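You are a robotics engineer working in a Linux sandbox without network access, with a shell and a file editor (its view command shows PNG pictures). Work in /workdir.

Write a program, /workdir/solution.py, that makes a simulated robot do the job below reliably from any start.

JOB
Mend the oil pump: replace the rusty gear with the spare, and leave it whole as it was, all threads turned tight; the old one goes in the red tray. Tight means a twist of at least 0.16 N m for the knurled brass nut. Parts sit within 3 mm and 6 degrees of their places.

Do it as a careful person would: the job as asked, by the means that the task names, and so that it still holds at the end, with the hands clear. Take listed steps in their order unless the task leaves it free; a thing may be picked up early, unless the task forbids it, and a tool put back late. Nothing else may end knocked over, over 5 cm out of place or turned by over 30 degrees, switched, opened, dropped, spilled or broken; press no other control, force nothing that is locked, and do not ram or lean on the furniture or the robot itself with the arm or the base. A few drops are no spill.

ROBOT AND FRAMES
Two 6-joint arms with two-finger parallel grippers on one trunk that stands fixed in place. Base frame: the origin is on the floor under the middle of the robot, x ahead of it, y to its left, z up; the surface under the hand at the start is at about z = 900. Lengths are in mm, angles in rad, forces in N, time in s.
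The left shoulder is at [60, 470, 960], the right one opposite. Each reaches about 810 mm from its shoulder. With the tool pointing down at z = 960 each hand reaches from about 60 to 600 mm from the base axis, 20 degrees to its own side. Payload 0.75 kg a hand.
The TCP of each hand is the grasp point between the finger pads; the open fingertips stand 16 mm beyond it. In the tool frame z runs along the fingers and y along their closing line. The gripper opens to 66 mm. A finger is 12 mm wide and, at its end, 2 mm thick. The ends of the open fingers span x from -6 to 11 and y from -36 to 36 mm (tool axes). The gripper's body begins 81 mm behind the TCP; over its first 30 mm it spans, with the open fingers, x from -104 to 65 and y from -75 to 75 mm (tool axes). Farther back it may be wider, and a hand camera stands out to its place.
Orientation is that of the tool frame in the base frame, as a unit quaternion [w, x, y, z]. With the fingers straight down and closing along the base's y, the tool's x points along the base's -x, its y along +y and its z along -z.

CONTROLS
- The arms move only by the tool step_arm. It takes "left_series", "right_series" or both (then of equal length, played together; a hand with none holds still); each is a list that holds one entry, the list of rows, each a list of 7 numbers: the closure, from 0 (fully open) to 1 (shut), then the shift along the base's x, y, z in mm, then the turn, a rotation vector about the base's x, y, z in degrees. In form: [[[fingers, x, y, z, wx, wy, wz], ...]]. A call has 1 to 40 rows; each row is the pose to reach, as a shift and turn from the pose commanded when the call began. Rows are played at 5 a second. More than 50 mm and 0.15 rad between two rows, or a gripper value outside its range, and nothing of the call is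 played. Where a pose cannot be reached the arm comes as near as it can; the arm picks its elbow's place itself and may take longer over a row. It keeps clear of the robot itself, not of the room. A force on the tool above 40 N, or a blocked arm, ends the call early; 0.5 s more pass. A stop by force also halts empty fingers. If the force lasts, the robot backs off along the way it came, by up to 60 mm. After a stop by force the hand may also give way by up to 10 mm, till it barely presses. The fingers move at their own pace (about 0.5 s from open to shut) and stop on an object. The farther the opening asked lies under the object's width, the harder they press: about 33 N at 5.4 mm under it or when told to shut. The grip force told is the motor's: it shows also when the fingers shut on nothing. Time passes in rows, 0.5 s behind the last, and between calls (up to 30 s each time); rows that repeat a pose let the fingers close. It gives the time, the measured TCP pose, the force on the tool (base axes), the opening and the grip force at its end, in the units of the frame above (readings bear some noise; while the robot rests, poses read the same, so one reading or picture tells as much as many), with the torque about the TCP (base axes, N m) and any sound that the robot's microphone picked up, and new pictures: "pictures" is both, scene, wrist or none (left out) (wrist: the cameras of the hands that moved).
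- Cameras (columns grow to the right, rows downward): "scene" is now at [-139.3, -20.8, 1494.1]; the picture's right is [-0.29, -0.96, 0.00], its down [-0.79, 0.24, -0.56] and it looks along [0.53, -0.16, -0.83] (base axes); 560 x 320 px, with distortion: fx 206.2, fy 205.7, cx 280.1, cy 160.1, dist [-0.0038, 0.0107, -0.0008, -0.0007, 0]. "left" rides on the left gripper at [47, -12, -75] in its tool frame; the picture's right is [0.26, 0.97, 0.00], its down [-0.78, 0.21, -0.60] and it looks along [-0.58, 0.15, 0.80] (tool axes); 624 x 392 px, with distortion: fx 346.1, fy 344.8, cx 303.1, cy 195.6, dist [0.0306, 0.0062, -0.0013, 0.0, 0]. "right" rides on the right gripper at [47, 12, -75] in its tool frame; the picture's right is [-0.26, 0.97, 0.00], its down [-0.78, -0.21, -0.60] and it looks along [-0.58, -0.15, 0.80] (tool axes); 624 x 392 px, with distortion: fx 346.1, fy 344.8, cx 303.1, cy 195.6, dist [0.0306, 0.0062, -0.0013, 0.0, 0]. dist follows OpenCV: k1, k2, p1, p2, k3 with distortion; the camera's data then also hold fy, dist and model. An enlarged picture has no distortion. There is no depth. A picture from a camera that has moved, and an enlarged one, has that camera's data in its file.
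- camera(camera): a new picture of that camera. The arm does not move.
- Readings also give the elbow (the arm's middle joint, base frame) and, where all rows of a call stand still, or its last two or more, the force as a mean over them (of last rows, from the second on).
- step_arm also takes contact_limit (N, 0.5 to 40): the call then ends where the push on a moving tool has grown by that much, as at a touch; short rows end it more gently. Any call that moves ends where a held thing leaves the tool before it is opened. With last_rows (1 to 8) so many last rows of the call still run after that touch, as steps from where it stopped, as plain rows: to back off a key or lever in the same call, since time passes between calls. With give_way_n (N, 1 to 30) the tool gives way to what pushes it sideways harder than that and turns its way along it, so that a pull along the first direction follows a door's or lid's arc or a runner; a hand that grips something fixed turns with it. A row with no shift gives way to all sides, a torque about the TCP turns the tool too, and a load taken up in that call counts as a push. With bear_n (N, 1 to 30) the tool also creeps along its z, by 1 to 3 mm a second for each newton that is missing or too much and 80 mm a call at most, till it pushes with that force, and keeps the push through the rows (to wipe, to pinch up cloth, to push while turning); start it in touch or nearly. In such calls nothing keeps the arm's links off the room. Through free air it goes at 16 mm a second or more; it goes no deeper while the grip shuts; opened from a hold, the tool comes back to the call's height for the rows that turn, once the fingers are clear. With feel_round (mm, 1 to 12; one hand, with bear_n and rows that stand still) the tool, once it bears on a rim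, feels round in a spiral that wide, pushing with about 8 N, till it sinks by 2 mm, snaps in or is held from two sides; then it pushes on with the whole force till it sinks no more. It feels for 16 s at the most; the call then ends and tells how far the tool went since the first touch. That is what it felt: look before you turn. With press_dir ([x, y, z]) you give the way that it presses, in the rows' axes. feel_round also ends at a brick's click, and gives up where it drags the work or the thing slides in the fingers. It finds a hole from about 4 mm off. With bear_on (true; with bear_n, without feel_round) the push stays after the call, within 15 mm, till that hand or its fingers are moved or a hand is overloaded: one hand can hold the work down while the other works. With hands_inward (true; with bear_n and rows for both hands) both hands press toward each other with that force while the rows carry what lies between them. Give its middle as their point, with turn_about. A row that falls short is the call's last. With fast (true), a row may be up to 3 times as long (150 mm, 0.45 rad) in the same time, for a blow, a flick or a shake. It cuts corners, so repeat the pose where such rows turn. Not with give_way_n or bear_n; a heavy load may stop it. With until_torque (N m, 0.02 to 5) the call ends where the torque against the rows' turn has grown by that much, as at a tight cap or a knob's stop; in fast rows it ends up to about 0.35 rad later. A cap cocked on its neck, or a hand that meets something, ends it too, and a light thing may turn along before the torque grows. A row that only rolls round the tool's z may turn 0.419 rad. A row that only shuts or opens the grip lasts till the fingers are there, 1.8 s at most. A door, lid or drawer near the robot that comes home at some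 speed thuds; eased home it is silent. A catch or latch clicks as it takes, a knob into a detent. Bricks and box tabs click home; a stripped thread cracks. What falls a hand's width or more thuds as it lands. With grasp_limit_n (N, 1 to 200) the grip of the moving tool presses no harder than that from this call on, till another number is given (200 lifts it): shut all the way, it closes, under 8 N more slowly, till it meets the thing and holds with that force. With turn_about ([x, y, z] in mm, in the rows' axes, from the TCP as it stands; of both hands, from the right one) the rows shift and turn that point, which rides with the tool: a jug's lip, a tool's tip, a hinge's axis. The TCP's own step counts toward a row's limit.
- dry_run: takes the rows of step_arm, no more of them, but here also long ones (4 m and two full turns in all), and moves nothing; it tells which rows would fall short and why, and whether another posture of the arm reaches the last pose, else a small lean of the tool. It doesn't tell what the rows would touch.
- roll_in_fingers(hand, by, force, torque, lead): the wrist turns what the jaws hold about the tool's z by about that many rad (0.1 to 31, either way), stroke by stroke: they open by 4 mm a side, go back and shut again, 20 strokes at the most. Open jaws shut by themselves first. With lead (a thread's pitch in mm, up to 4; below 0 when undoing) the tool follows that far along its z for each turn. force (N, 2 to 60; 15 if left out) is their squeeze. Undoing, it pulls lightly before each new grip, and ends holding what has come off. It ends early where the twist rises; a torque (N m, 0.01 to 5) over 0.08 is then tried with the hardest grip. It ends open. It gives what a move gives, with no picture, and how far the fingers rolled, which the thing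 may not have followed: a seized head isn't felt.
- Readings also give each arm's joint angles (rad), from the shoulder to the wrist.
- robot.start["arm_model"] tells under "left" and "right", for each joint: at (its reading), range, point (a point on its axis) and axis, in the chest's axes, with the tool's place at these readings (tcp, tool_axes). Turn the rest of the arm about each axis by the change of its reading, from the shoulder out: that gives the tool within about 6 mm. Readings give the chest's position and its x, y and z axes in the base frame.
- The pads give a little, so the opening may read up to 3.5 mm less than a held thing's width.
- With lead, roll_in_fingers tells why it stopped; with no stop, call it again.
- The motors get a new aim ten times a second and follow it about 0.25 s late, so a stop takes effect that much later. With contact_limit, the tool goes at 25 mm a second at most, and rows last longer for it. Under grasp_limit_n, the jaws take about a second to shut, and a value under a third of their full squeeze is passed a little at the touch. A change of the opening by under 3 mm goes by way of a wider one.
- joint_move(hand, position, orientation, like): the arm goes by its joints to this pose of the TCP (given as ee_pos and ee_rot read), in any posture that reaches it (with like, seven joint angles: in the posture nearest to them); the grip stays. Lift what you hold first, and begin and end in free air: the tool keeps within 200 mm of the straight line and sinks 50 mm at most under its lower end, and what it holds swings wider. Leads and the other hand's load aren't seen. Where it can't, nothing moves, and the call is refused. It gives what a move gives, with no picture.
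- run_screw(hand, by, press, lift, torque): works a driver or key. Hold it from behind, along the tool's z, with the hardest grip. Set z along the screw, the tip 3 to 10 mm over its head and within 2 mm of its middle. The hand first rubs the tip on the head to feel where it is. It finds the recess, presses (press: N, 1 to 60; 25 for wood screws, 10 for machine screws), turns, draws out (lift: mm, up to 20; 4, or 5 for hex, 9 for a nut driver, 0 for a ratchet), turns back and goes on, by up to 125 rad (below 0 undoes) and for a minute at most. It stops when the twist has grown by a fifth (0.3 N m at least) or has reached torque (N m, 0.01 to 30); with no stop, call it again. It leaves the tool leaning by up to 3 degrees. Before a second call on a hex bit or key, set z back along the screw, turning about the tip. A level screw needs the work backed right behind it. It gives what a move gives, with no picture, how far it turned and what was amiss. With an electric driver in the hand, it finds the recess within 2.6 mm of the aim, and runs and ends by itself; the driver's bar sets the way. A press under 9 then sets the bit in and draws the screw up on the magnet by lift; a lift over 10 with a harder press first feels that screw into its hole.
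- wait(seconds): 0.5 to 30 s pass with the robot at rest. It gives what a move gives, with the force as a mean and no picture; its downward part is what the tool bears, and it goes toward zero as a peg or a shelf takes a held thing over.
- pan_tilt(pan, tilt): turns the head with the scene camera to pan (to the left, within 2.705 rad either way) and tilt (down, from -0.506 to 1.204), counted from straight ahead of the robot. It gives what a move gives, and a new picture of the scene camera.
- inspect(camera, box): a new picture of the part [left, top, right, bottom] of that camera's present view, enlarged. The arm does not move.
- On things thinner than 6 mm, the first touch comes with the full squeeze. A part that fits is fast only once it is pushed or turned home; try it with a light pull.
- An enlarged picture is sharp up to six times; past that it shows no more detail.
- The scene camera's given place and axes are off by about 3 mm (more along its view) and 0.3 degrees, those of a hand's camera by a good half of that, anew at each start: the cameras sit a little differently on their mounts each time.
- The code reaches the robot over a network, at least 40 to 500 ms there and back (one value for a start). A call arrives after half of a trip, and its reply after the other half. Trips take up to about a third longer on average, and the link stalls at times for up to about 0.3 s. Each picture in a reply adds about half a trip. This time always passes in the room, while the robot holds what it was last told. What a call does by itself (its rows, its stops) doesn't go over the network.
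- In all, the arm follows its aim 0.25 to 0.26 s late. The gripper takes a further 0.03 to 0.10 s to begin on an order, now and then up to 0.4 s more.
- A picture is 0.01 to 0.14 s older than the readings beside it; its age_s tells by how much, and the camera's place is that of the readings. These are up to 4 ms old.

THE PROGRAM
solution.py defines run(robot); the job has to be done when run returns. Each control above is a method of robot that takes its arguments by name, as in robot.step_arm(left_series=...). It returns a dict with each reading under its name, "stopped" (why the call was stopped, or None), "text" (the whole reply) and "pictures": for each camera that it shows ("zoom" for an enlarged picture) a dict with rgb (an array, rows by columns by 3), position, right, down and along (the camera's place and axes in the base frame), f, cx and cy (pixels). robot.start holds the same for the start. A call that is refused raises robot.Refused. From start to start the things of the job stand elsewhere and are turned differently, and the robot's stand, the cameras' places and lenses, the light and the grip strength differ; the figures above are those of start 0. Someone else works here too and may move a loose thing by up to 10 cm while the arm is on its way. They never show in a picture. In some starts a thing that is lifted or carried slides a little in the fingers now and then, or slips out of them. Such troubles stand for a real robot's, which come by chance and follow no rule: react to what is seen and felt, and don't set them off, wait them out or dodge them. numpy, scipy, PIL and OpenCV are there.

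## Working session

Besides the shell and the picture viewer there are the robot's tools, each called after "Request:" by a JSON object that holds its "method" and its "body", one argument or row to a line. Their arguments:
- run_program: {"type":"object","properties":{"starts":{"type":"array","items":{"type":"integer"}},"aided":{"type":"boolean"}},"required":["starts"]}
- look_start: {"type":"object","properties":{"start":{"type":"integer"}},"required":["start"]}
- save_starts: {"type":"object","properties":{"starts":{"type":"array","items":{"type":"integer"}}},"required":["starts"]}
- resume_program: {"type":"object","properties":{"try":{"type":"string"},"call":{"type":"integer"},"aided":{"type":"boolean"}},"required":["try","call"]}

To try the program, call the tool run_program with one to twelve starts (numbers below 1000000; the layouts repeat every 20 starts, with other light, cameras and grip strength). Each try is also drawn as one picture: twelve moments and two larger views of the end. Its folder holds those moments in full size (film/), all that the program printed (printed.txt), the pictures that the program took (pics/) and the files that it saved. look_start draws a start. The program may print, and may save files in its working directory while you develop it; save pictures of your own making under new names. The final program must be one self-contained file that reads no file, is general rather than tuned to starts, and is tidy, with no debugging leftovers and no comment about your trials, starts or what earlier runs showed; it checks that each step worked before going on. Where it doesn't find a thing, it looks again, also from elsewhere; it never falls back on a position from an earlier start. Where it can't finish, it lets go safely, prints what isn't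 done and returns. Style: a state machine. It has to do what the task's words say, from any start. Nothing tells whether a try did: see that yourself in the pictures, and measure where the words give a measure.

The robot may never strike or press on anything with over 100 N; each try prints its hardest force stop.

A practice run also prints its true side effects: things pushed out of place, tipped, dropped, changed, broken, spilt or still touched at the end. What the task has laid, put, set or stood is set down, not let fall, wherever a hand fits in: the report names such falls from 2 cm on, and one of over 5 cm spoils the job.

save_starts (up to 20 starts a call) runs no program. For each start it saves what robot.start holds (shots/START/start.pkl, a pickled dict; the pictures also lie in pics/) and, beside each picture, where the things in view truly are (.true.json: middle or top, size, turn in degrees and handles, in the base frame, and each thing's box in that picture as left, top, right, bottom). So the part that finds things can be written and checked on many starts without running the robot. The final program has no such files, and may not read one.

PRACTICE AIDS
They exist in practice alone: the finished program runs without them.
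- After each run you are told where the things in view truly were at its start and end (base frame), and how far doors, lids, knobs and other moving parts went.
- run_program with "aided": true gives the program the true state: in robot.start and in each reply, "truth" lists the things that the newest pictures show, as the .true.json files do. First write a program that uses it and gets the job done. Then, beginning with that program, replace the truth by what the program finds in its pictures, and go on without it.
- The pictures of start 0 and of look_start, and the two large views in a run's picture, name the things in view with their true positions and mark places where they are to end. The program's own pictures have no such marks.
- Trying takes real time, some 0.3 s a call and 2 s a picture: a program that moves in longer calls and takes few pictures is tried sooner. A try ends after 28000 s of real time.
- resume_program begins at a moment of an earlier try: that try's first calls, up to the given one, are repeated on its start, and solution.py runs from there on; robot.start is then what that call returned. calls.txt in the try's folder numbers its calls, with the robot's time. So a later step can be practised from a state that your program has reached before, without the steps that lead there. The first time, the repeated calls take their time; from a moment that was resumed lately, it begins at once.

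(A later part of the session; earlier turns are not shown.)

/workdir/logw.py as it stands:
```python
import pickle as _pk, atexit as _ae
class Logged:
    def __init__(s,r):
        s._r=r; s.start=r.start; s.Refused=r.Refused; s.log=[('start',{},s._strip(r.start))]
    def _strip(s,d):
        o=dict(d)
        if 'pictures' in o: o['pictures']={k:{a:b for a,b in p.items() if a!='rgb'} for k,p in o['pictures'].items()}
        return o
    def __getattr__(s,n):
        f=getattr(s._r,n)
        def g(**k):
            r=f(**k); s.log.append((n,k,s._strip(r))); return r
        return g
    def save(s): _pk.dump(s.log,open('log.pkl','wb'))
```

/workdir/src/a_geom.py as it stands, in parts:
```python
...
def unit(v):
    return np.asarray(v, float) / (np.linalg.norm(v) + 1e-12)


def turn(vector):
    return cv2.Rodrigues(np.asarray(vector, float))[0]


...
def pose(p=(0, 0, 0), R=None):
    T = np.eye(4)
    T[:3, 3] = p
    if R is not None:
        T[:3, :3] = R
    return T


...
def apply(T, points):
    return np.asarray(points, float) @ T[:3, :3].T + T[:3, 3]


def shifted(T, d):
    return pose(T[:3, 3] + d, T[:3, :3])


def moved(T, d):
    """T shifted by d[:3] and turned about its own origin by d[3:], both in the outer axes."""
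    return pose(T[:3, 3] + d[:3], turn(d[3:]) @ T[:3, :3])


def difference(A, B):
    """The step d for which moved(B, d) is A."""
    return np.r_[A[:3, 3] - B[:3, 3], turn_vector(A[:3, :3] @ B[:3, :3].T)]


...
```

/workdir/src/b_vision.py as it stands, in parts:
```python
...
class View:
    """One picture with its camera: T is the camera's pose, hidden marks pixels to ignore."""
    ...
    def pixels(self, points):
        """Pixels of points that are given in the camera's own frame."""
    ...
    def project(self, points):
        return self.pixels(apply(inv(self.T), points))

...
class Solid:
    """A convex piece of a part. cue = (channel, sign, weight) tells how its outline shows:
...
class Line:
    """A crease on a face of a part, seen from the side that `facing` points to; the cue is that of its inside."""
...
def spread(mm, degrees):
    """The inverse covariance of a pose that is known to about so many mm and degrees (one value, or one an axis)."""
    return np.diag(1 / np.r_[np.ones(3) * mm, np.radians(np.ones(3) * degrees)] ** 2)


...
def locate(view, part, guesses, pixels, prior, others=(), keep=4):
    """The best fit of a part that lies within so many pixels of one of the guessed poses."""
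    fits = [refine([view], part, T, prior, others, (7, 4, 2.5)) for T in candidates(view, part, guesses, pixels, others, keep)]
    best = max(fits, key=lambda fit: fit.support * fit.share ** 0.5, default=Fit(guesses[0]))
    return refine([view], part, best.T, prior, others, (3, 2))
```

View /workdir/v/a.png

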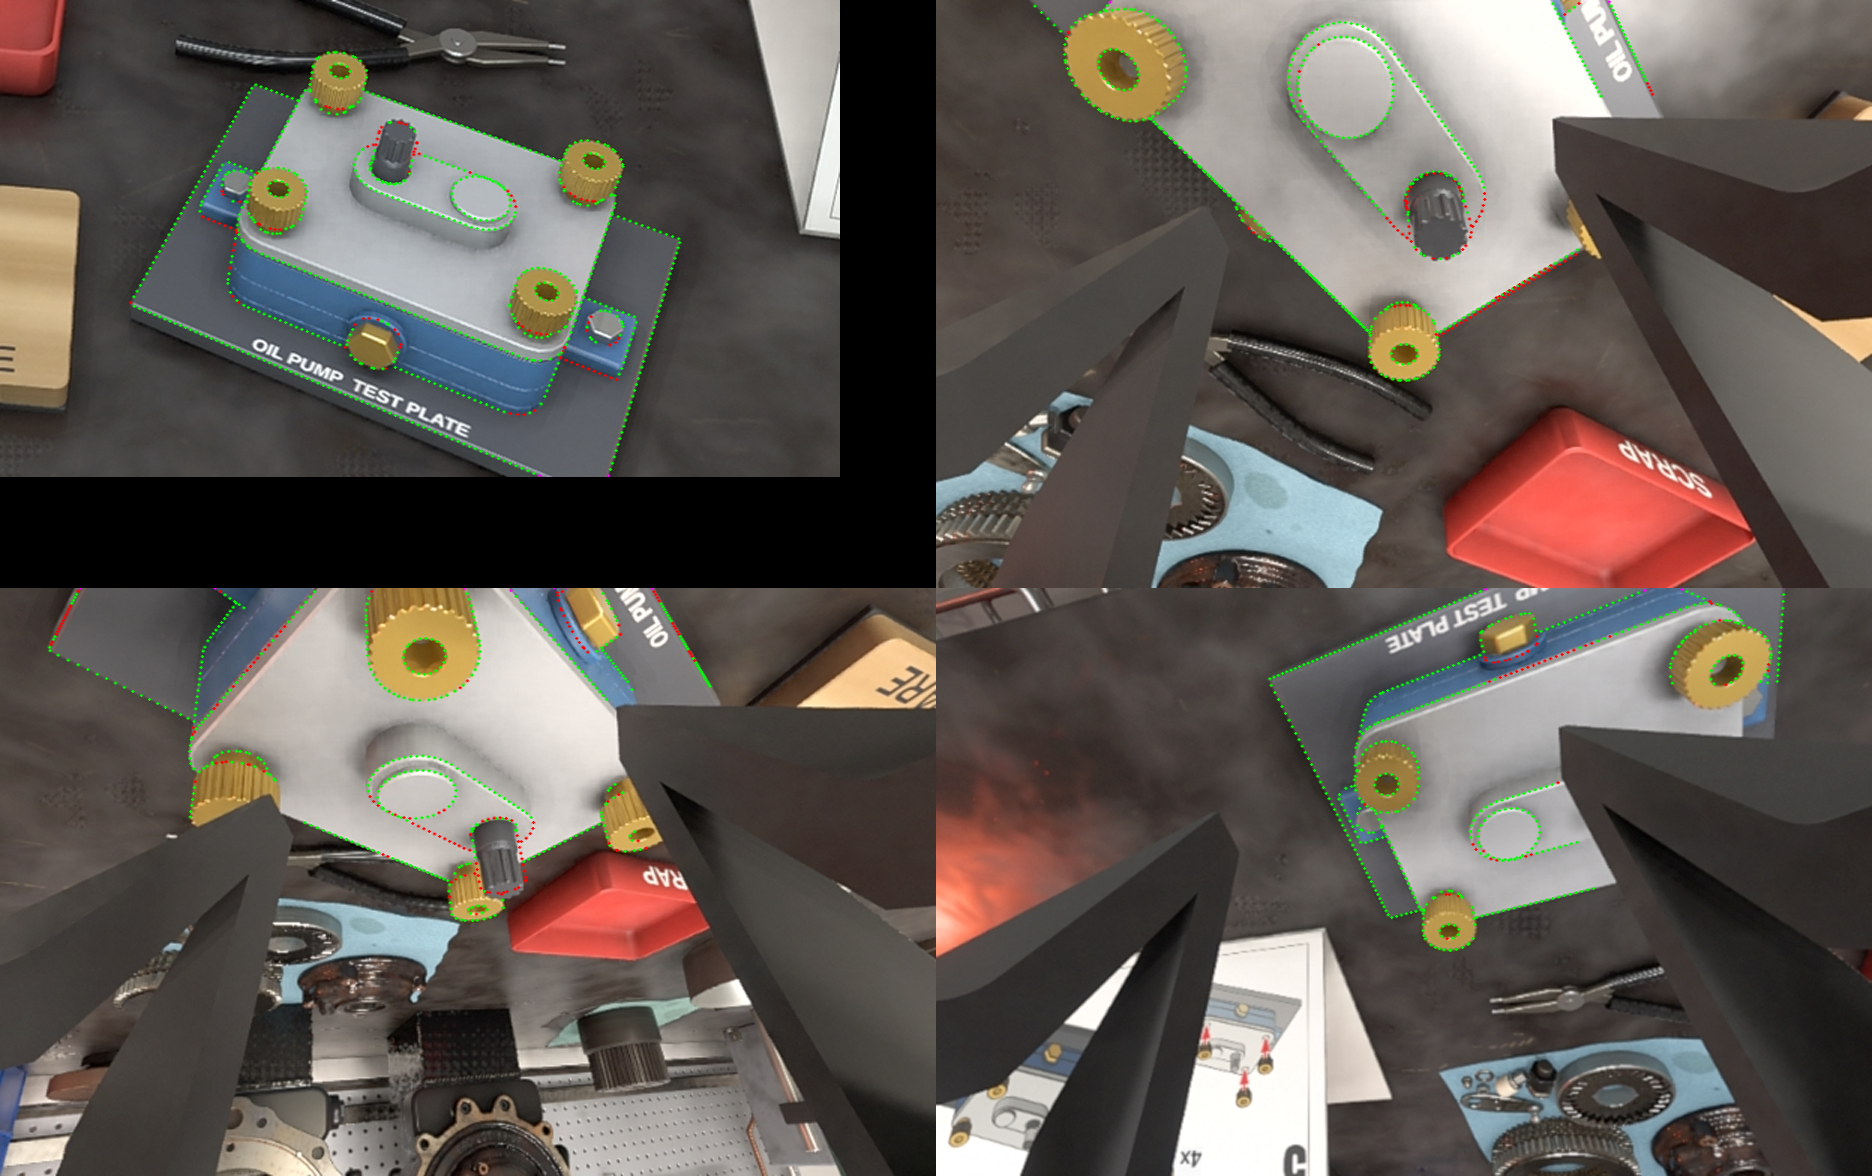

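```bash
cd /workdir; cat > src/d_kin.py <<'E'


# ---------------------------------------------------------------- the arms

JOINTS = [0, 1, 3, 4, 5, 6]      # the third reading is no joint


def from_quaternion(q):
    return Rotation.from_quat([q[1], q[2], q[3], q[0]]).as_matrix()


def to_quaternion(R):
    x, y, z, w = Rotation.from_matrix(R).as_quat()
    return [float(w), float(x), float(y), float(z)]


class Chain:
    """Forward and inverse kinematics of one arm, from the model that the robot gives."""

    def __init__(self, start, hand):
        model, chest = start["arm_model"][hand], np.array(start["chest position"], float)
        self.at = np.array(model["at"])[JOINTS]
        self.points = np.array(model["point"])[JOINTS] + chest
        self.axes = np.array([unit(axis) for axis in np.array(model["axis"])[JOINTS]])
        self.range = np.array(model["range"])[JOINTS]
        self.tool = pose(model["tcp"] + chest, Rotation.from_matrix(np.array(model["tool_axes"]).T).as_matrix())
        self.shoulder = self.points[1]

    def forward(self, q):
        """The tool's pose, its Jacobian, and a point on each joint's axis."""
        T, axes, points = np.eye(4), np.zeros((6, 3)), np.zeros((6, 3))
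        for i in range(6):
            axes[i], points[i] = T[:3, :3] @ self.axes[i], T[:3, :3] @ self.points[i] + T[:3, 3]
            R = turn(self.axes[i] * (q[i] - self.at[i]))
            T = T @ pose(self.points[i] - R @ self.points[i], R)
        T = T @ self.tool
        return T, np.vstack([np.cross(axes, T[:3, 3] - points).T, axes.T]), points

    def inverse(self, T, q):
        q = np.array(q, float)
        for _ in range(40):
            here, J, _ = self.forward(q)
            step = np.linalg.lstsq(J, difference(T, here), rcond=None)[0]
            q += step * min(1, 0.3 / (np.abs(step).max() + 1e-12))
            q[2] = max(q[2], 0.03)
            if np.abs(step).max() < 1e-5:
                break
        return q
E
cat > build.py <<'E'
import sys,glob
# build.py [experiment file]: without one, the final program
parts=[open(f).read() for f in sorted(glob.glob('/workdir/src/[a-z]_*.py'))]
src=''.join(parts)
if len(sys.argv)>1:
    src+='\n'+open('/workdir/logw.py').read()+'\nnp.set_printoptions(precision=2,suppress=True,linewidth=200)\n'+open(sys.argv[1]).read()+'''
def run(robot):
    robot=Logged(robot)
    try: main(robot)
    finally: robot.save()
'''
open('/workdir/solution.py','w').write(src); compile(src,'s','exec')
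E
mkdir -p ex; cat > ex/e1.py <<'E'
import time
D=np.diag([-1.,1,-1])
def main(robot):
    rng=np.random.default_rng(0); K=Chain(robot.start,'right'); t0=time.time()
    band=np.array([4,16,11,6,7,6])*1e-3
    for P in ([410,-130,1040],[300,-250,980]):
        T0=pose(P,D); robot.joint_move(hand='right',position=P,orientation=to_quaternion(D)); cur=T0
        q0=K.inverse(T0,K.at); J=K.forward(q0)[1]
        def play(Ts):
            nonlocal cur
            rows=[]
            for T in Ts:
                d=difference(T,cur); rows.append([0,*d[:3],*np.degrees(d[3:])])
            cur=Ts[-1]; return robot.step_arm(right_series=[rows])
        for name,amps,rep,sg in [('none',[0,0],1,[1,1,1,1,1,1]),
              ('A',np.linspace(1.2,.4,8),2,[1,1,-1,1,1,1]),('B',np.linspace(1.2,.4,8),2,[1,1,1,1,1,1]),
              ('C',np.linspace(2,.5,12),1,[1,1,-1,1,1,1]),('D',np.linspace(2,.5,12),1,[1,1,1,1,1,1]),('E',np.linspace(1.3,.3,16),2,[1,1,-1,1,1,1])]:
            o=[]
            for i in range(7):
                play([moved(T0,J@(rng.choice([-1,1],6)*band*2.2))]*2)
                Ts=[moved(T0,J@(band*sg*a*(-1)**k)) for k,a in enumerate(amps) for _ in range(rep)]+[T0]
                r=play(Ts); d=difference(pose(r['right_ee_pos'],from_quaternion(r['right_ee_rot'])),T0)
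                o.append(np.r_[d[:3],np.degrees(d[3:]),r['right_wrist_force']])
            print(name,'mean',np.mean(o,0),'sd',np.std(o,0))
    print('real',time.time()-t0)
E
python3 build.py ex/e1.py
```

```text
(no output)
```

Request:
{"method": "run_program", "body": {
  "starts": [3,7]
}}

```text
start 3: the program ran to its end; ended at 410 s after 170 calls; force stops 0; side effects: none; picture: runs/006_start3/film.png
truly, at the start (base frame, mm): oil pump body middle [362.0, -137.0, 932.0], turned -112.0 degrees; splined driving gear middle [369.0, -120.0, 952.0], turned -112.0 degrees; spare middle [396.0, 144.0, 924.0], turned -142.0 degrees; pump cover middle [362.0, -137.0, 957.0], turned -112.0 degrees; knurled brass nut middle [348.0, -75.0, 962.0], turned -112.0 degrees; knurled brass nut middle [415.0, -102.0, 962.0], turned -112.0 degrees; knurled brass nut middle [309.0, -171.0, 962.0], turned -112.0 degrees; knurled brass nut middle [375.0, -199.0, 962.0], turned -112.0 degrees; red tray top [510.0, 83.0, 904.0], turned -92.0 degrees; spare part block middle [335.0, 50.0, 909.0], turned -90.0 degrees; pliers handle middle [491.0, -112.0, 906.0], turned to -0.0 degrees (shut 0.0, open 14.0); red tray middle [510.0, 83.0, 915.0], turned -92.0 degrees; circlip pliers middle [521.0, -131.0, 905.0], turned -90.0 degrees; neutral switch middle [589.0, -196.0, 910.0], turned -135.0 degrees; breather middle [592.0, -217.0, 907.0], turned 37.0 degrees; washer middle [590.0, -238.0, 901.0], turned -90.0 degrees
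truly, at the end (base frame, mm): oil pump body middle [362.0, -137.0, 932.0], turned -112.0 degrees; splined driving gear middle [369.0, -120.0, 952.0], turned -112.0 degrees; spare middle [396.0, 144.0, 924.0], turned -142.0 degrees; pump cover middle [362.0, -137.0, 957.0], turned -112.0 degrees; knurled brass nut middle [348.0, -75.0, 962.0], turned -112.0 degrees; knurled brass nut middle [415.0, -102.0, 962.0], turned -112.0 degrees; knurled brass nut middle [309.0, -171.0, 962.0], turned -112.0 degrees; knurled brass nut middle [375.0, -199.0, 962.0], turned -112.0 degrees; red tray top [510.0, 83.0, 904.0], turned -92.0 degrees; spare part block middle [335.0, 50.0, 909.0], turned -90.0 degrees; pliers handle middle [491.0, -112.0, 906.0], turned to -0.0 degrees (shut 0.0, open 14.0); circlip pliers middle [521.0, -131.0, 905.0], turned -90.0 degrees; neutral switch middle [589.0, -196.0, 910.0], turned -135.0 degrees; leaflet middle [490.0, -523.0, 1033.0], turned -94.0 degrees; red tray middle [510.0, 83.0, 915.0], turned -92.0 degrees; pump drive gear middle [611.0, -146.0, 907.0], turned -96.0 degrees
truly, parts that move: pliers handle turns from 0 (shut) to 14 (open) degrees: -0 at the start, -0 to -0 on the way, -0 at the end
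none mean [ -1.    -1.06 -13.87  -1.28   1.29   0.1    2.94   3.11   0.06] sd [1.22 2.2  8.05 0.81 0.79 0.26 4.03 3.8  2.95]
A mean [  0.37   0.46 -12.36  -1.08   1.11   0.1    1.56   1.57  -0.41] sd [0.66 0.84 1.19 0.17 0.15 0.14 3.82 3.68 2.26]
B mean [  0.07   0.66 -11.11  -1.05   1.    -0.07  -1.21  -1.21  -1.71] sd [0.65 0.79 2.44 0.23 0.26 0.13 5.33 5.32 2.76]
C mean [  0.2    0.24 -11.56  -1.05   1.06  -0.05   0.67   0.89  -0.03] sd [0.59 0.66 1.14 0.07 0.05 0.12 3.77 3.12 2.27]
D mean [  0.8    0.1  -11.77  -1.03   1.01   0.03   2.34   1.74   0.13] sd [1.02 0.72 2.37 0.18 0.18 0.1  4.04 4.16 2.7 ]
E mean [  0.16  -0.04 -11.46  -1.1    1.03  -0.     0.74   0.59  -0.06] sd [0.69 0.71 1.7  0.1  0.11 0.15 5.45 5.17 2.94]
none mean [-1.51 -1.46 -5.17 -0.69  0.8   0.08  2.29  2.19  0.24] sd [2.31 1.35 3.3  0.41 0.44 0.2  4.34 3.77 2.74]
A mean [-1.49 -1.04 -6.09 -0.79  0.75 -0.    1.61  1.44  0.1 ] sd [0.53 0.55 0.64 0.11 0.13 0.09 2.   1.95 1.06]
B mean [-1.49 -1.27 -6.24 -0.74  0.8  -0.07  0.49  0.57 -0.99] sd [0.63 0.72 1.14 0.12 0.14 0.1  1.5  1.56 1.14]
C mean [-1.43 -1.44 -6.17 -0.85  0.85 -0.03  1.1   1.27 -0.66] sd [0.85 0.74 0.17 0.08 0.1  0.1  1.9  1.77 1.19]
D mean [-1.7  -1.23 -5.27 -0.7   0.69  0.03  0.09  0.6  -0.89] sd [0.71 0.57 1.   0.13 0.15 0.08 2.26 2.7  1.  ]
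E mean [-1.54 -1.36 -5.73 -0.77  0.75  0.03  1.33  0.61  0.16] sd [0.73 0.66 0.66 0.12 0.19 0.13 1.57 1.62 1.43]
real 452.57097935676575

start 7: the program ran to its end; ended at 490 s after 170 calls; force stops 0; side effects: none; picture: runs/006_start7/film.png
truly, at the start (base frame, mm): oil pump body middle [453.0, -101.0, 932.0], turned -72.0 degrees; splined driving gear middle [447.0, -84.0, 952.0], turned -72.0 degrees; spare middle [472.0, 195.0, 924.0], turned 172.0 degrees; pump cover middle [453.0, -101.0, 957.0], turned -72.0 degrees; knurled brass nut middle [402.0, -63.0, 962.0], turned -72.0 degrees; knurled brass nut middle [471.0, -41.0, 962.0], turned -72.0 degrees; knurled brass nut middle [435.0, -162.0, 962.0], turned -72.0 degrees; knurled brass nut middle [503.0, -139.0, 962.0], turned -72.0 degrees; red tray top [636.0, 142.0, 904.0], turned -102.0 degrees; spare part block middle [449.0, 82.0, 909.0], turned -96.0 degrees; steel tongs middle [465.0, -936.0, 908.0], turned -90.0 degrees; leaflet middle [592.0, -472.0, 1033.0], turned -92.0 degrees; pliers handle middle [591.0, -63.0, 906.0], turned to -0.0 degrees (shut 0.0, open 14.0); red tray middle [636.0, 142.0, 915.0], turned -102.0 degrees
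truly, at the end (base frame, mm): oil pump body middle [453.0, -101.0, 932.0], turned -72.0 degrees; splined driving gear middle [447.0, -84.0, 952.0], turned -72.0 degrees; spare middle [472.0, 195.0, 924.0], turned 172.0 degrees; pump cover middle [453.0, -101.0, 957.0], turned -72.0 degrees; knurled brass nut middle [402.0, -63.0, 962.0], turned -72.0 degrees; knurled brass nut middle [471.0, -41.0, 962.0], turned -72.0 degrees; knurled brass nut middle [435.0, -162.0, 962.0], turned -72.0 degrees; knurled brass nut middle [503.0, -139.0, 962.0], turned -72.0 degrees; red tray top [636.0, 142.0, 904.0], turned -102.0 degrees; spare part block middle [449.0, 82.0, 909.0], turned -96.0 degrees; pliers handle middle [591.0, -63.0, 906.0], turned to -0.0 degrees (shut 0.0, open 14.0); leaflet middle [592.0, -472.0, 1033.0], turned -92.0 degrees; circlip pliers middle [621.0, -81.0, 905.0], turned -90.0 degrees; neutral switch middle [689.0, -147.0, 910.0], turned -135.0 degrees; red tray middle [636.0, 142.0, 915.0], turned -102.0 degrees; shift arm middle [730.0, -180.0, 908.0], turned -109.0 degrees
truly, parts that move: pliers handle turns from 0 (shut) to 14 (open) degrees: -0 at the start, -0 to -0 on the way, -0 at the end
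none mean [  0.36   0.2  -12.5   -1.19   1.34  -0.02   2.94   2.5    0.23] sd [1.   1.15 8.17 0.81 0.89 0.26 3.87 3.82 3.  ]
A mean [  0.26  -0.09 -12.01  -1.16   1.16   0.     2.8    2.31   0.6 ] sd [0.44 0.47 1.64 0.07 0.07 0.09 3.58 3.52 2.57]
B mean [  0.07   0.31 -13.1   -1.16   1.11   0.08   2.56   2.1   -0.24] sd [0.72 0.41 1.66 0.11 0.05 0.05 4.47 4.63 2.75]
C mean [ -0.17   0.3  -10.57  -0.95   1.05   0.03   2.76   2.97   1.87] sd [0.75 0.22 1.45 0.1  0.1  0.12 4.17 4.03 2.67]
D mean [  0.56  -0.11 -12.14  -1.11   1.11  -0.07  -0.39  -0.31  -2.09] sd [0.82 0.61 2.77 0.18 0.19 0.06 4.96 5.   2.46]
E mean [  0.04   0.27 -11.7   -1.05   1.18   0.03   2.3    1.91   0.34] sd [0.23 0.37 0.98 0.07 0.05 0.08 2.8  2.26 1.82]
none mean [-1.34 -0.53 -5.   -0.67  0.83  0.03  2.59  1.77 -0.04] sd [1.78 1.25 3.2  0.39 0.29 0.23 4.23 3.45 2.99]
A mean [-1.44 -0.97 -6.6  -0.7   0.97 -0.03  3.74  3.01  0.37] sd [0.42 0.25 0.48 0.07 0.12 0.12 1.53 0.77 0.6 ]
B mean [-1.37 -1.14 -5.63 -0.57  0.79 -0.07  2.76  1.93 -0.1 ] sd [0.57 0.46 0.83 0.09 0.1  0.1  2.08 2.14 1.38]
C mean [-1.71 -1.17 -6.07 -0.61  0.82 -0.05  1.03  1.01 -0.76] sd [0.55 0.28 0.29 0.08 0.07 0.08 1.84 1.87 1.02]
D mean [-1.51 -1.29 -6.07 -0.64  0.82 -0.03  2.29  2.31 -0.57] sd [0.45 1.26 0.29 0.13 0.11 0.08 2.09 1.72 1.23]
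E mean [-1.21 -0.69 -6.1  -0.61  0.93 -0.07  4.04  3.81  1.06] sd [0.42 0.5  0.3  0.08 0.07 0.15 1.45 1.21 0.51]
real 507.2988827228546
```

```bash
cd /workdir; cat > src/c_parts.py <<'E'


# ---------------------------------------------------------------- the parts, each in its own frame (mm)

def circle(r, z, at=(0, 0), n=24):
    a = np.arange(n) * 2 * math.pi / n
    return np.c_[at[0] + r * np.cos(a), at[1] + r * np.sin(a), np.full(n, float(z))]


def rounded(half_x, half_y, r, z, n=5):
    corners = []
    for k, (sx, sy) in enumerate(((1, 1), (-1, 1), (-1, -1), (1, -1))):
        a = (k + np.linspace(0, 1, n + 1)) * math.pi / 2
        corners.append(np.c_[sx * (half_x - r) + r * np.cos(a), sy * (half_y - r) + r * np.sin(a), np.full(n + 1, float(z))])
    return np.vstack(corners)


def cylinder(r, z0, z1, cue=None, at=(0, 0)):
    return Solid(np.r_[circle(r, z0, at), circle(r, z1, at)], cue)


STUDS = [(-52, -36), (52, -36), (52, 36), (-52, 36)]
DRIVER, IDLER = (-18, 0), (18, 0)
FACE = 46.0              # the body's joint face over the bench
COVER_TOP = 53.0
STUD_TOP = 64.0
NUT_HEIGHT = 18.4


def nut_shape(at=(0, 0), z=0.0):
    return [cylinder(10.8, z + 6.8, z + NUT_HEIGHT, (WARM, 1, 1), at), cylinder(7.3, z, z + 6.8, (WARM, 1, 0.7), at),
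            Line(circle(4.13, z + NUT_HEIGHT, at), (BRIGHT, -1, 1))]


def cover_shape(z=0.0):
    return [Solid(np.r_[rounded(65, 49, 13, z + 0.6), rounded(65, 49, 13, z + 6), rounded(64, 48, 12, z + 7)], (BRIGHT, 1, 1)),
            Solid(np.r_[rounded(31.9, 13.5, 13.4, z + 7), rounded(31.9, 13.5, 13.4, z + 18.9)]),
            Line(rounded(31.9, 13.45, 13.35, z + 18.9), (BRIGHT, 1, 0.5)),
            cylinder(11.2, z + 18.9, z + 21.5, None, IDLER), Line(circle(11.2, z + 21.5, IDLER), (BRIGHT, 1, 1)),
            Line(circle(7.85, z + 18.9, DRIVER), (BRIGHT, -1, 1))]


def body_shape():
    shape = [Solid(np.r_[rounded(94.85, 69.85, 1, 0), rounded(94.85, 69.85, 1, 10.9)]),
             Line(rounded(94.85, 69.85, 1, 10.9), (BRIGHT, 0, 0.5)),
             Solid(np.r_[rounded(64.75, 48.65, 12.2, 10.9), rounded(64.75, 48.65, 12.2, 45)], (WARM, -1, 1)),
             cylinder(7.0, 64.9, 86, (BRIGHT, -1, 0.3), DRIVER)]
    for s in (-1, 1):
        shape += [Solid([[s * x, y, z] for x in (55, 87.6) for y in (-13.4, 13.4) for z in (10.9, 19.1)], (WARM, -1, 1)),
                  cylinder(6.2, 19.1, 24.8, (WARM, 1, 0.4), (s * 77, 0)),
                  Solid(np.r_[circle(9.4, s * 51, (0, 28.7)), circle(9.4, s * 59.7, (0, 28.7))][:, [0, 2, 1]], (WARM, 1, 0.4))]
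    return shape


def pump_shape(cover=True, nuts=range(4)):
    shape = body_shape() + (cover_shape(FACE) if cover else [])
    for k in nuts:
        shape += nut_shape(STUDS[k], COVER_TOP)
    return shape


# Two boxes round each finger, generous, in the tool frame with y counted outward from the pad.
FINGER_BOUNDS = [[[13, -1.5, 17], [-2, -1.5, 17], [13, 4, 17], [24, -1.5, -45], [-20, -1.5, -45], [24, 30, -45], [-20, 30, -45]],
                 [[32, -1.5, -47], [35, 40, -47], [-30, -1.5, -47], [-30, 40, -47], [-30, -1.5, -70], [25, -1.5, -70], [-30, 40, -70]]]
E
cat > ex/e2.py <<'E'
D=np.diag([-1.,1,-1])
class Arm:
    def __init__(s,robot,hand):
        s.robot,s.hand=robot,hand; s.K=Chain(robot.start,hand); s.note(robot.start); s.cmd=s.read.copy(); s.W=np.eye(4); s.grip=0
        s.mount=inv(s.read)@View(robot.start['pictures'][hand]).T
    def note(s,r):
        h=s.hand; s.r=r; s.read=pose(r[h+'_ee_pos'],from_quaternion(r[h+'_ee_rot'])); s.q=np.array(r[h+'_joint angles'])[JOINTS]; s.width=r[h+'_gripper_width']; s.force=np.array(r[h+'_wrist_force']); s.torque=np.array(r[h+'_torque'])
        if r.get('stopped'): print('STOPPED',r['stopped'])
    def true(s): return s.W@s.read
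    def play(s,Ts,grips=None,**k):
        rows=[]
        for i,T in enumerate(Ts):
            d=difference(T,s.cmd); rows.append([s.grip if grips is None else grips[i],*map(float,d[:3]),*map(float,np.degrees(d[3:]))])
        s.grip=rows[-1][0]; s.cmd=Ts[-1]; r=s.robot.step_arm(**{s.hand+'_series':[rows]},**k); s.note(r); return r
    def aim(s,T):
        q=s.K.inverse(inv(s.W)@T,s.q); pts=s.K.forward(q)[2]; r=np.linalg.norm((pts-s.K.shoulder)[:,:2],axis=1)
        return s.K.forward(q-np.array([0,.039*r[4],.028*(r[4]-r[2]),0,0,0])*1e-3)[0]
    def jump(s,T):
        c=s.aim(T); s.note(s.robot.joint_move(hand=s.hand,position=list(c[:3,3]),orientation=to_quaternion(c[:3,:3]))); s.cmd=c
    def path(s,c,step=15):
        d=difference(c,s.cmd); n=int(max(np.linalg.norm(d[:3])/step,np.linalg.norm(d[3:])/.12))+1
        return [moved(s.cmd,d*(i+1)/n) for i in range(n)]
    def wiggle(s,c):
        q,J,pts=s.q,*s.K.forward(s.q)[1:]; r=np.linalg.norm((pts[4]-s.K.shoulder)[:2])
        band=np.array([4,.032*r,-11,6,7,6])*1e-3
        return [moved(c,J@(band*a*(-1)**k)) for k,a in enumerate(np.linspace(1.8,.5,8))]+[c]
    def go(s,T,tol=.7,n=3,step=15):
        c=s.aim(T)
        for i in range(n):
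            s.play(s.path(c,step)+s.wiggle(c)); e=difference(T,s.true()); print('   go',e[:3],np.degrees(e[3:]))
            if np.linalg.norm(e[:2])<tol and abs(e[2])<2*tol: break
            c=moved(c,e)
    def look(s):
        v=View(s.robot.camera(camera=s.hand)['pictures'][s.hand]); m=np.zeros(v.hidden.shape,np.uint8)
        for sg in (1,-1):
            for pts in FINGER_BOUNDS:
                uv=v.pixels(apply(inv(s.mount),(np.array(pts)+[0,s.width/2,0])*[1,sg,1])); cv2.fillConvexPoly(m,cv2.convexHull(uv.astype(np.int32)),1)
        v.hidden=m>0; return v
    def sight(s,M,P,px=20,update=True):
        v=s.look(); v.T=s.true()@s.mount
        fit=locate(v,M,[P],px,spread(10,3)); T=P@inv(fit.T)@s.true(); d=difference(T,s.true())
        print('   sight',round(fit.support),round(fit.share,2),d[:3],np.degrees(d[3:]))
        if update: s.W=T@inv(s.read)
        return T
def main(robot):
    t=robot.start['truth'][0]; P=pose([*t['centre'][:2],900],turn(Z*np.radians(t['yaw'])))
    A=Arm(robot,'right'); M=pump_shape()
    if A.read[1,3]<-400: A.jump(pose([260,-300,1130],D))
    # roll circle for the mount
    n=apply(P,[52,-36,0]); obs=[]
    A.jump(pose(apply(P,[10,-15,120]),D)); A.sight(M,P,45)
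    for a in (-1.2,0,1.2,2.4):
        A.go(pose(apply(P,[10,-15,120]),turn(Z*a)@D),n=1); T=A.sight(M,P,update=False); obs.append((A.true(),T))
    G=np.vstack([np.c_[np.eye(3),a[:3,:3]] for a,b in obs]); y=np.concatenate([b[:3,3]-a[:3,3] for a,b in obs])
    x=np.linalg.solve(G.T@G+np.diag([0,0,0,0,0,100]),G.T@y); print('mount',x,'res',G@x-y)
    A.mount=shifted(A.mount,x[3:])
    R=P[:3,:3]@turn(Z*(math.pi/2+math.pi*.75))@D
    print('tool x',R[:,0])
    top=apply(P,[52,-36,NUT_HEIGHT+COVER_TOP])
    A.jump(pose(top+Z*40,R)); A.play([A.cmd]*2,[.35]*2); A.sight(M,P)
    for dx in (-6,-3,0,3,8,12):
        A.go(pose(top+Z*4-R[:,0]*dx,R)); T=A.sight(M,P); print('dx',dx,'nut in tool',apply(inv(T),top))
        A.play([A.cmd]*4,[1]*4,grasp_limit_n=15); T=A.sight(M,P,update=False); print('  shut',A.width,A.r['right_gripper_force'],'nut in tool',apply(inv(T),top),'read',apply(inv(A.true()),top))
        A.play([A.cmd]*2,[.35]*2)
    A.go(pose(top+Z*3-R[:,0]*2,R)); T=A.sight(M,P); print('nut in tool',apply(inv(T),top))
    A.play([A.cmd]*3,[1]*3,grasp_limit_n=200); print('full',A.width,A.r['right_gripper_force'])
    for i in range(5):
        r=robot.roll_in_fingers(hand='right',by=-12.5,force=20,torque=.6,lead=-1.5); A.note(r)
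        print(r['t'],'nut0 in tool',apply(inv(A.true()),top),A.width,A.q[5],r['text'].split('head pan')[1])
        A.look(); print([(t['centre'],t['yaw'],t['tilt']) for t in robot.log[-1][2]['truth'] if 'nut' in t['name']])
        if A.width<23: break
    A.grip=1
    A.play([shifted(A.cmd,Z*10*i) for i in (1,2,3)]); A.look(); print(A.width,apply(inv(A.true()),top))
    robot.inspect(camera='right',box=[170,20,470,208])
    v=View(robot.start['pictures']['scene']); u=v.project(top); robot.inspect(camera='scene',box=[int(u[0]-46),int(u[1]-26),int(u[0]+47),int(u[1]+27)])
E
python3 build.py ex/e2.py
```

```text
(no output)
```

Request:
{"method": "run_program", "body": {
  "starts": [3,12],
  "aided": true
}}

```text
start 3: the program ran to its end; ended at 402 s after 72 calls; force stops 1, the hardest at 40 N; side effects: op nut2 is still touched; picture: runs/007_start3/film.png
truly, at the start (base frame, mm): oil pump body middle [362.0, -137.0, 932.0], turned -112.0 degrees; splined driving gear middle [369.0, -120.0, 952.0], turned -112.0 degrees; spare middle [396.0, 144.0, 924.0], turned -142.0 degrees; pump cover middle [362.0, -137.0, 957.0], turned -112.0 degrees; knurled brass nut middle [348.0, -75.0, 962.0], turned -112.0 degrees; knurled brass nut middle [415.0, -102.0, 962.0], turned -112.0 degrees; knurled brass nut middle [309.0, -171.0, 962.0], turned -112.0 degrees; knurled brass nut middle [375.0, -199.0, 962.0], turned -112.0 degrees; red tray top [510.0, 83.0, 904.0], turned -92.0 degrees; spare part block middle [335.0, 50.0, 909.0], turned -90.0 degrees; pliers handle middle [491.0, -112.0, 906.0], turned to -0.0 degrees (shut 0.0, open 14.0); red tray middle [510.0, 83.0, 915.0], turned -92.0 degrees; circlip pliers middle [521.0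, -131.0, 905.0], turned -90.0 degrees; neutral switch middle [589.0, -196.0, 910.0], turned -135.0 degrees; breather middle [592.0, -217.0, 907.0], turned 37.0 degrees; washer middle [590.0, -238.0, 901.0], turned -90.0 degrees
truly, at the end (base frame, mm): oil pump body middle [363.0, -138.0, 932.0], turned -111.0 degrees; splined driving gear middle [369.0, -121.0, 952.0], turned -111.0 degrees; spare middle [396.0, 144.0, 924.0], turned -142.0 degrees; pump cover middle [363.0, -138.0, 957.0], turned -111.0 degrees; knurled brass nut middle [348.0, -77.0, 962.0], turned -111.0 degrees; knurled brass nut middle [415.0, -103.0, 962.0], turned -111.0 degrees; knurled brass nut middle [310.0, -173.0, 967.0], turned -28.0 degrees; knurled brass nut middle [377.0, -200.0, 962.0], turned -111.0 degrees; red tray top [510.0, 83.0, 904.0], turned -92.0 degrees; pliers handle middle [491.0, -112.0, 906.0], turned to -0.0 degrees (shut 0.0, open 14.0); circlip pliers middle [521.0, -131.0, 905.0], turned -90.0 degrees; spare part block middle [335.0, 50.0, 909.0], turned -90.0 degrees; neutral switch middle [589.0, -196.0, 910.0], turned -135.0 degrees; pump drive gear middle [611.0, -146.0, 907.0], turned -96.0 degrees; pump ring gear middle [616.0, -146.0, 907.0], turned -95.0 degrees; red tray middle [510.0, 83.0, 915.0], turned -92.0 degrees
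truly, parts that move: pliers handle turns from 0 (shut) to 14 (open) degrees: -0 at the start, -0 to -0 on the way, -0 at the end
  0.21  0.38]
   go [ 0.88 -0.45 -0.82] [ 0.14 -0.27 -0.05]
   sight 225 0.75 [-0.07 -0.03 -0.21] [-0.    0.03  0.08]
dx 8 nut in tool [ 8.75 -0.73  4.61]
   sight 134 0.74 [ 0.25 -0.01  0.18] [-0.    0.11  0.14]
  shut 20.6 12.7 nut in tool [8.5  0.2  3.92] read [ 8.6  -0.04  3.74]
   go [-0.68 -0.33  0.29] [-0.17  0.05  0.13]
   go [ 1.   -0.23 -0.36] [ 0.27 -0.11 -0.13]
   go [0.34 0.67 1.06] [ 0.17 -0.05 -0.03]
   sight 224 0.73 [ 0.31 -0.14  0.03] [-0.06  0.04 -0.06]
dx 12 nut in tool [11.26 -0.37  3.01]
   sight 125 0.69 [-0.2  -0.05 -0.12] [ 0.19 -0.13  0.04]
  shut 19.2 16.3 nut in tool [11.83  0.08  3.64] read [11.78  0.26  3.79]
   go [0.43 0.5  2.84] [ 0.52 -0.28 -0.07]
   go [ 0.19  0.11 -1.86] [-0.3   0.13  0.19]
   go [ 0.44 -1.1  -0.26] [-0.28 -0.03 -0.22]
   sight 238 0.75 [-0.26 -0.02  0.36] [ 0.01 -0.11  0.02]
nut in tool [ 3.28 -0.2   3.62]
full 20.8 32.7
182.5 nut0 in tool [-1.72  0.1  -0.08] 66.1 -2.541 , tilt: [0.108, 0.756]
fingers rolled: -5.288
strokes: 5
[([348.0, -75.0, 962.0], -112.0, 0), ([415.0, -102.0, 962.0], -112.0, 0), ([309.0, -171.0, 964.0], -162.0, 0), ([375.0, -199.0, 962.0], -112.0, 0)]
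257.9 nut0 in tool [3.67 0.33 2.92] 66.1 -2.798 , tilt: [0.108, 0.756]
fingers rolled: -9.599
strokes: 4
[([348.0, -75.0, 962.0], -112.0, 0), ([415.0, -102.0, 962.0], -112.0, 0), ([309.0, -171.0, 965.0], 33.0, 0), ([375.0, -199.0, 962.0], -112.0, 0)]
322.4 nut0 in tool [-0.66  0.65 -0.39] 66.2 -3.014 , tilt: [0.108, 0.756]
fingers rolled: -2.985
strokes: 3
[([348.0, -75.0, 962.0], -112.0, 0), ([415.0, -102.0, 962.0], -112.0, 0), ([309.0, -171.0, 966.0], -157.0, 0), ([375.0, -199.0, 962.0], -112.0, 0)]
STOPPED the grip shut on nothing
397.2 nut0 in tool [ 0.36 -2.56 -3.28] 23.5 0.072 , tilt: [0.108, 0.756]
fingers rolled: -2.81
strokes: 2
stopped: the grip shut on nothing
[([348.0, -75.0, 962.0], -112.0, 0), ([415.0, -102.0, 962.0], -112.0, 0), ([309.0, -171.0, 967.0], 3.0, 0), ([375.0, -199.0, 962.0], -112.0, 0)]
STOPPED the jaws are shut, and hold nothing
399.5 nut0 in tool [ 0.31 -2.49 -3.29] 23.5 0.063 , tilt: [0.108, 0.756]
fingers rolled: 0.0
strokes: 0
stopped: the jaws are shut, and hold nothing
[([348.0, -75.0, 962.0], -112.0, 0), ([415.0, -102.0, 962.0], -112.0, 0), ([309.0, -171.0, 967.0], 3.0, 0), ([375.0, -199.0, 962.0], -112.0, 0)]
STOPPED stopped in row 3 (right hand): the force on the tool passed its limit at 40 N (the readings are from after the stop); the commanded pose is now the measured one
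18.3 [-5.86  1.75 -2.77]

start 12: the program ran to its end; ended at 173 s after 59 calls; force stops 0; side effects: none; picture: runs/007_start12/film.png
truly, at the start (base frame, mm): oil pump body middle [376.0, -130.0, 932.0], turned -83.0 degrees; splined driving gear middle [374.0, -112.0, 952.0], turned -83.0 degrees; spare middle [511.0, -37.0, 924.0], turned 48.0 degrees; pump cover middle [376.0, -130.0, 957.0], turned -83.0 degrees; knurled brass nut middle [334.0, -83.0, 962.0], turned -83.0 degrees; knurled brass nut middle [406.0, -74.0, 962.0], turned -83.0 degrees; knurled brass nut middle [346.0, -186.0, 962.0], turned -83.0 degrees; knurled brass nut middle [418.0, -178.0, 962.0], turned -83.0 degrees; red tray top [552.0, 113.0, 904.0], turned -89.0 degrees; spare part block middle [373.0, 129.0, 909.0], turned -75.0 degrees; pliers handle middle [541.0, -62.0, 906.0], turned to -0.0 degrees (shut 0.0, open 14.0); red tray middle [552.0, 113.0, 915.0], turned -89.0 degrees; circlip pliers middle [571.0, -81.0, 905.0], turned -90.0 degrees; neutral switch middle [639.0, -146.0, 910.0], turned -135.0 degrees; breather middle [642.0, -167.0, 907.0], turned 37.0 degrees; washer middle [640.0, -188.0, 901.0], turned -90.0 degrees
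truly, at the end (base frame, mm): oil pump body middle [376.0, -130.0, 932.0], turned -83.0 degrees; splined driving gear middle [374.0, -112.0, 952.0], turned -83.0 degrees; spare middle [511.0, -37.0, 924.0], turned 48.0 degrees; pump cover middle [376.0, -130.0, 957.0], turned -83.0 degrees; knurled brass nut middle [334.0, -83.0, 962.0], turned -83.0 degrees; knurled brass nut middle [406.0, -74.0, 962.0], turned -83.0 degrees; knurled brass nut middle [346.0, -186.0, 963.0], turned -151.0 degrees; knurled brass nut middle [418.0, -178.0, 962.0], turned -83.0 degrees; red tray top [552.0, 113.0, 904.0], turned -89.0 degrees; spare part block middle [373.0, 129.0, 909.0], turned -75.0 degrees; pliers handle middle [541.0, -62.0, 906.0], turned to -0.0 degrees (shut 0.0, open 14.0); circlip pliers middle [571.0, -81.0, 905.0], turned -90.0 degrees; washer middle [640.0, -188.0, 901.0], turned -90.0 degrees; neutral switch middle [639.0, -146.0, 910.0], turned -135.0 degrees; breather middle [642.0, -167.0, 907.0], turned 37.0 degrees; leaflet middle [553.0, -473.0, 1033.0], turned -92.0 degrees
truly, parts that move: pliers handle turns from 0 (shut) to 14 (open) degrees: -0 at the start, -0 to -0 on the way, -0 at the end
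7]
tool x [ 0.79 -0.62  0.  ]
   sight 301 0.73 [ 0.54 -0.18 -1.45] [ 0.11 -0.38  0.46]
   go [ 0.83  0.12 -0.71] [ 0.12  0.04 -0.25]
   go [-0.37 -0.27 -0.01] [-0.24  0.04  0.11]
   sight 247 0.68 [-1.    1.85 -0.65] [ 0.23 -0.11  0.2 ]
dx -6 nut in tool [-4.19  1.31  3.37]
   sight 161 0.64 [ 0.17 -0.13 -0.14] [0.21 0.08 0.01]
  shut 20.3 12.4 nut in tool [-4.31 -0.06  3.48] read [-4.11 -0.07  3.6 ]
   go [-0.42  0.01 -0.76] [ 0.1   0.08 -0.09]
   sight 244 0.68 [ 0.09 -0.26 -0.1 ] [ 0.18 -0.04 -0.14]
dx -3 nut in tool [-3.58  0.12  4.65]
   sight 166 0.64 [0.06 0.01 0.19] [-0.01  0.22  0.12]
  shut 20.4 13.3 nut in tool [-3.66 -0.08  4.75] read [-3.63 -0.1   4.55]
   go [-0.02 -0.74 -1.03] [ 0.04  0.08 -0.09]
   go [0.03 0.03 1.55] [-0.11  0.01 -0.06]
   go [0.22 1.11 0.52] [ 0.22 -0.1   0.06]
   sight 237 0.69 [0.17 0.26 0.54] [-0.18  0.07  0.09]
dx 0 nut in tool [-0.49 -0.73  4.02]
   sight 164 0.67 [ 0.1  -0.08 -0.05] [-0.12  0.2   0.12]
  shut 20.9 12.3 nut in tool [-0.49  0.21  4.06] read [-0.37  0.22  4.1 ]
   go [-0.35 -0.55  0.6 ] [0.11 0.06 0.07]
   sight 231 0.7 [ 0.1   0.05 -0.09] [-0.08  0.03 -0.01]
dx 3 nut in tool [3.01 0.73 3.31]
   sight 151 0.63 [ 0.06  0.04 -0.  ] [-0.19  0.06 -0.01]
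  shut 21.2 12.6 nut in tool [2.96 0.28 3.42] read [2.99 0.22 3.42]
   go [-0.46  0.32  2.41] [ 0.11 -0.19 -0.13]
   go [ 0.2  -0.2  -1.76] [-0.03  0.1   0.18]
   go [-0.39 -0.89 -1.15] [-0.21  0.27 -0.4 ]
   sight 227 0.7 [ 0.09 -0.01  0.24] [ 0.05  0.01 -0.06]
dx 8 nut in tool [8.15 1.08 5.38]
   sight 158 0.66 [0.12 0.04 0.09] [-0.21  0.14  0.09]
  shut 20.5 12.4 nut in tool [8.01 0.37 5.19] read [8.09 0.28 5.1 ]
   go [-0.24  0.04  1.61] [ 0.1  -0.1  -0.22]
   go [-1.22 -0.06 -0.7 ] [-0.08  0.09  0.28]
   go [1.06 0.06 1.52] [ 0.25 -0.02 -0.22]
   sight 214 0.68 [0.05 0.24 0.12] [0.12 0.03 0.05]
dx 12 nut in tool [12.9  -0.42  2.6 ]
   sight 141 0.59 [-0.04  0.14  0.11] [-0.17  0.18  0.11]
  shut 18.6 14.7 nut in tool [13.94 -0.05  2.73] read [13.82 -0.16  2.63]
   go [ 0.46  0.18 -0.28] [ 0.09  0.2  -0.03]
   sight 229 0.69 [-0.15 -0.18 -0.11] [-0.12  0.02  0.11]
nut in tool [ 2.25 -0.65  3.18]
full 20.8 33.1
STOPPED the grip shut on nothing
171.3 nut0 in tool [-21.02  -7.11  -3.05] 0.0 -1.374 , tilt: [-0.365, 0.86]
fingers rolled: -4.014
strokes: 3
stopped: the grip shut on nothing
[([334.0, -83.0, 962.0], -83.0, 0), ([406.0, -74.0, 962.0], -83.0, 0), ([346.0, -186.0, 963.0], -151.0, 0), ([418.0, -178.0, 962.0], -83.0, 0)]
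0.0 [-19.85  -7.06  17.12]
```

```bash
cd /workdir; cat runs/007_start3/printed.txt
```

```text
   sight 360 0.83 [ 3.63 -1.54 -1.16] [0.45 1.82 0.32]
   go [0.1  0.64 1.55] [ 0.24 -0.21  0.15]
   sight 346 0.81 [-0.53 -4.02 -0.16] [-0.01 -0.04  0.  ]
   go [-0.35  0.15 -0.34] [0.12 0.01 0.02]
   sight 368 0.82 [ 0.32 -0.43 -0.11] [-0.12  0.1   0.02]
   go [-1.05  0.85 -0.11] [ 0.13 -0.04 -0.06]
   sight 354 0.82 [-2.83  2.12  0.1 ] [-0.37  0.1  -0.06]
   go [-0.03  0.35  0.35] [ 0.25 -0.01  0.  ]
   sight 310 0.69 [-6.08  0.34  0.34] [-0.79  0.07  0.02]
mount [-2.92 -1.32  0.05 -3.33  1.05 -0.  ] res [-0.21 -0.02  0.21  0.09  0.16  0.15  0.13  0.04 -0.06 -0.01 -0.19 -0.3 ]
tool x [ 0.39 -0.92  0.  ]
   sight 306 0.82 [-3.28 -1.43 -0.88] [-0.42 -0.16 -0.16]
   go [ 0.88 -0.25  2.11] [-0.   -0.17  0.16]
   go [-0.72  0.95 -0.95] [ 0.37 -0.01 -0.  ]
   go [-0.48 -1.35  0.24] [-0.42  0.24 -0.15]
   sight 266 0.79 [1.37 0.15 0.29] [-0.02 -0.01 -0.19]
dx -6 nut in tool [-5.32  2.32  4.06]
   sight 133 0.78 [ 0.01 -0.12 -0.1 ] [ 0.04 -0.08 -0.09]
  shut 19.8 12.4 nut in tool [-5.11 -0.12  3.8 ] read [-5.   -0.09  3.9 ]
   go [-0.25 -0.94 -1.03] [-0.22  0.13  0.03]
   go [-1.07  1.46  1.8 ] [ 0.13  0.03 -0.23]
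   go [ 1.56 -0.64 -0.68] [ 0.33 -0.09  0.19]
   sight 240 0.77 [-0.35 -0.38  0.07] [ 0.06  0.09 -0.03]
dx -3 nut in tool [-2.03 -1.67  4.73]
   sight 152 0.81 [ 0.08  0.12 -0.2 ] [-0.13 -0.1  -0.02]
  shut 20.5 12.9 nut in tool [-2.4  -0.19  4.8 ] read [-2.47 -0.31  5.01]
   go [-0.04  0.3  -0.02] [-0.02  0.01 -0.04]
   sight 242 0.77 [ 0.11  0.03 -0.26] [-0.04 -0.13 -0.03]
dx 0 nut in tool [-0.32  0.03  3.77]
   sight 145 0.78 [-0.03  0.06 -0.08] [-0.04 -0.06 -0.05]
  shut 21.1 16.1 nut in tool [-0.22 -0.05  3.89] read [-0.28 -0.05  3.97]
   go [-0.62  1.14  0.21] [ 0.15 -0.09 -0.17]
   go [-0.05 -0.86 -0.71] [ 0.21  0.01 -0.01]
   go [-0.37 -0.26  2.01] [-0.04  0.04  0.25]
   sight 238 0.75 [ 0.    0.19 -0.08] [0.04 0.02 0.03]
dx 3 nut in tool [3.27 0.51 1.91]
   sight 147 0.78 [ 0.03  0.   -0.14] [-0.03  0.06 -0.11]
  shut 21.3 13.0 nut in tool [ 3.27 -0.    1.79] read [ 3.28 -0.02  1.93]
   go [-0.39  1.05  0.12] [ 0.33  0.02 -0.21]
   go [-0.6  -1.95 -0.08] [-0.37  0.21  0.38]
   go [ 0.88 -0.45 -0.82] [ 0.14 -0.27 -0.05]
   sight 225 0.75 [-0.07 -0.03 -0.21] [-0.    0.03  0.08]
dx 8 nut in tool [ 8.75 -0.73  4.61]
   sight 134 0.74 [ 0.25 -0.01  0.18] [-0.    0.11  0.14]
  shut 20.6 12.7 nut in tool [8.5  0.2  3.92] read [ 8.6  -0.04  3.74]
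   go [-0.68 -0.33  0.29] [-0.17  0.05  0.13]
   go [ 1.   -0.23 -0.36] [ 0.27 -0.11 -0.13]
   go [0.34 0.67 1.06] [ 0.17 -0.05 -0.03]
   sight 224 0.73 [ 0.31 -0.14  0.03] [-0.06  0.04 -0.06]
dx 12 nut in tool [11.26 -0.37  3.01]
   sight 125 0.69 [-0.2  -0.05 -0.12] [ 0.19 -0.13  0.04]
  shut 19.2 16.3 nut in tool [11.83  0.08  3.64] read [11.78  0.26  3.79]
   go [0.43 0.5  2.84] [ 0.52 -0.28 -0.07]
   go [ 0.19  0.11 -1.86] [-0.3   0.13  0.19]
   go [ 0.44 -1.1  -0.26] [-0.28 -0.03 -0.22]
   sight 238 0.75 [-0.26 -0.02  0.36] [ 0.01 -0.11  0.02]
nut in tool [ 3.28 -0.2   3.62]
full 20.8 32.7
182.5 nut0 in tool [-1.72  0.1  -0.08] 66.1 -2.541 , tilt: [0.108, 0.756]
fingers rolled: -5.288
strokes: 5
[([348.0, -75.0, 962.0], -112.0, 0), ([415.0, -102.0, 962.0], -112.0, 0), ([309.0, -171.0, 964.0], -162.0, 0), ([375.0, -199.0, 962.0], -112.0, 0)]
257.9 nut0 in tool [3.67 0.33 2.92] 66.1 -2.798 , tilt: [0.108, 0.756]
fingers rolled: -9.599
strokes: 4
[([348.0, -75.0, 962.0], -112.0, 0), ([415.0, -102.0, 962.0], -112.0, 0), ([309.0, -171.0, 965.0], 33.0, 0), ([375.0, -199.0, 962.0], -112.0, 0)]
322.4 nut0 in tool [-0.66  0.65 -0.39] 66.2 -3.014 , tilt: [0.108, 0.756]
fingers rolled: -2.985
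strokes: 3
[([348.0, -75.0, 962.0], -112.0, 0), ([415.0, -102.0, 962.0], -112.0, 0), ([309.0, -171.0, 966.0], -157.0, 0), ([375.0, -199.0, 962.0], -112.0, 0)]
STOPPED the grip shut on nothing
397.2 nut0 in tool [ 0.36 -2.56 -3.28] 23.5 0.072 , tilt: [0.108, 0.756]
fingers rolled: -2.81
strokes: 2
stopped: the grip shut on nothing
[([348.0, -75.0, 962.0], -112.0, 0), ([415.0, -102.0, 962.0], -112.0, 0), ([309.0, -171.0, 967.0], 3.0, 0), ([375.0, -199.0, 962.0], -112.0, 0)]
STOPPED the jaws are shut, and hold nothing
399.5 nut0 in tool [ 0.31 -2.49 -3.29] 23.5 0.063 , tilt: [0.108, 0.756]
fingers rolled: 0.0
strokes: 0
stopped: the jaws are shut, and hold nothing
[([348.0, -75.0, 962.0], -112.0, 0), ([415.0, -102.0, 962.0], -112.0, 0), ([309.0, -171.0, 967.0], 3.0, 0), ([375.0, -199.0, 962.0], -112.0, 0)]
STOPPED stopped in row 3 (right hand): the force on the tool passed its limit at 40 N (the readings are from after the stop); the commanded pose is now the measured one
18.3 [-5.86  1.75 -2.77]
```

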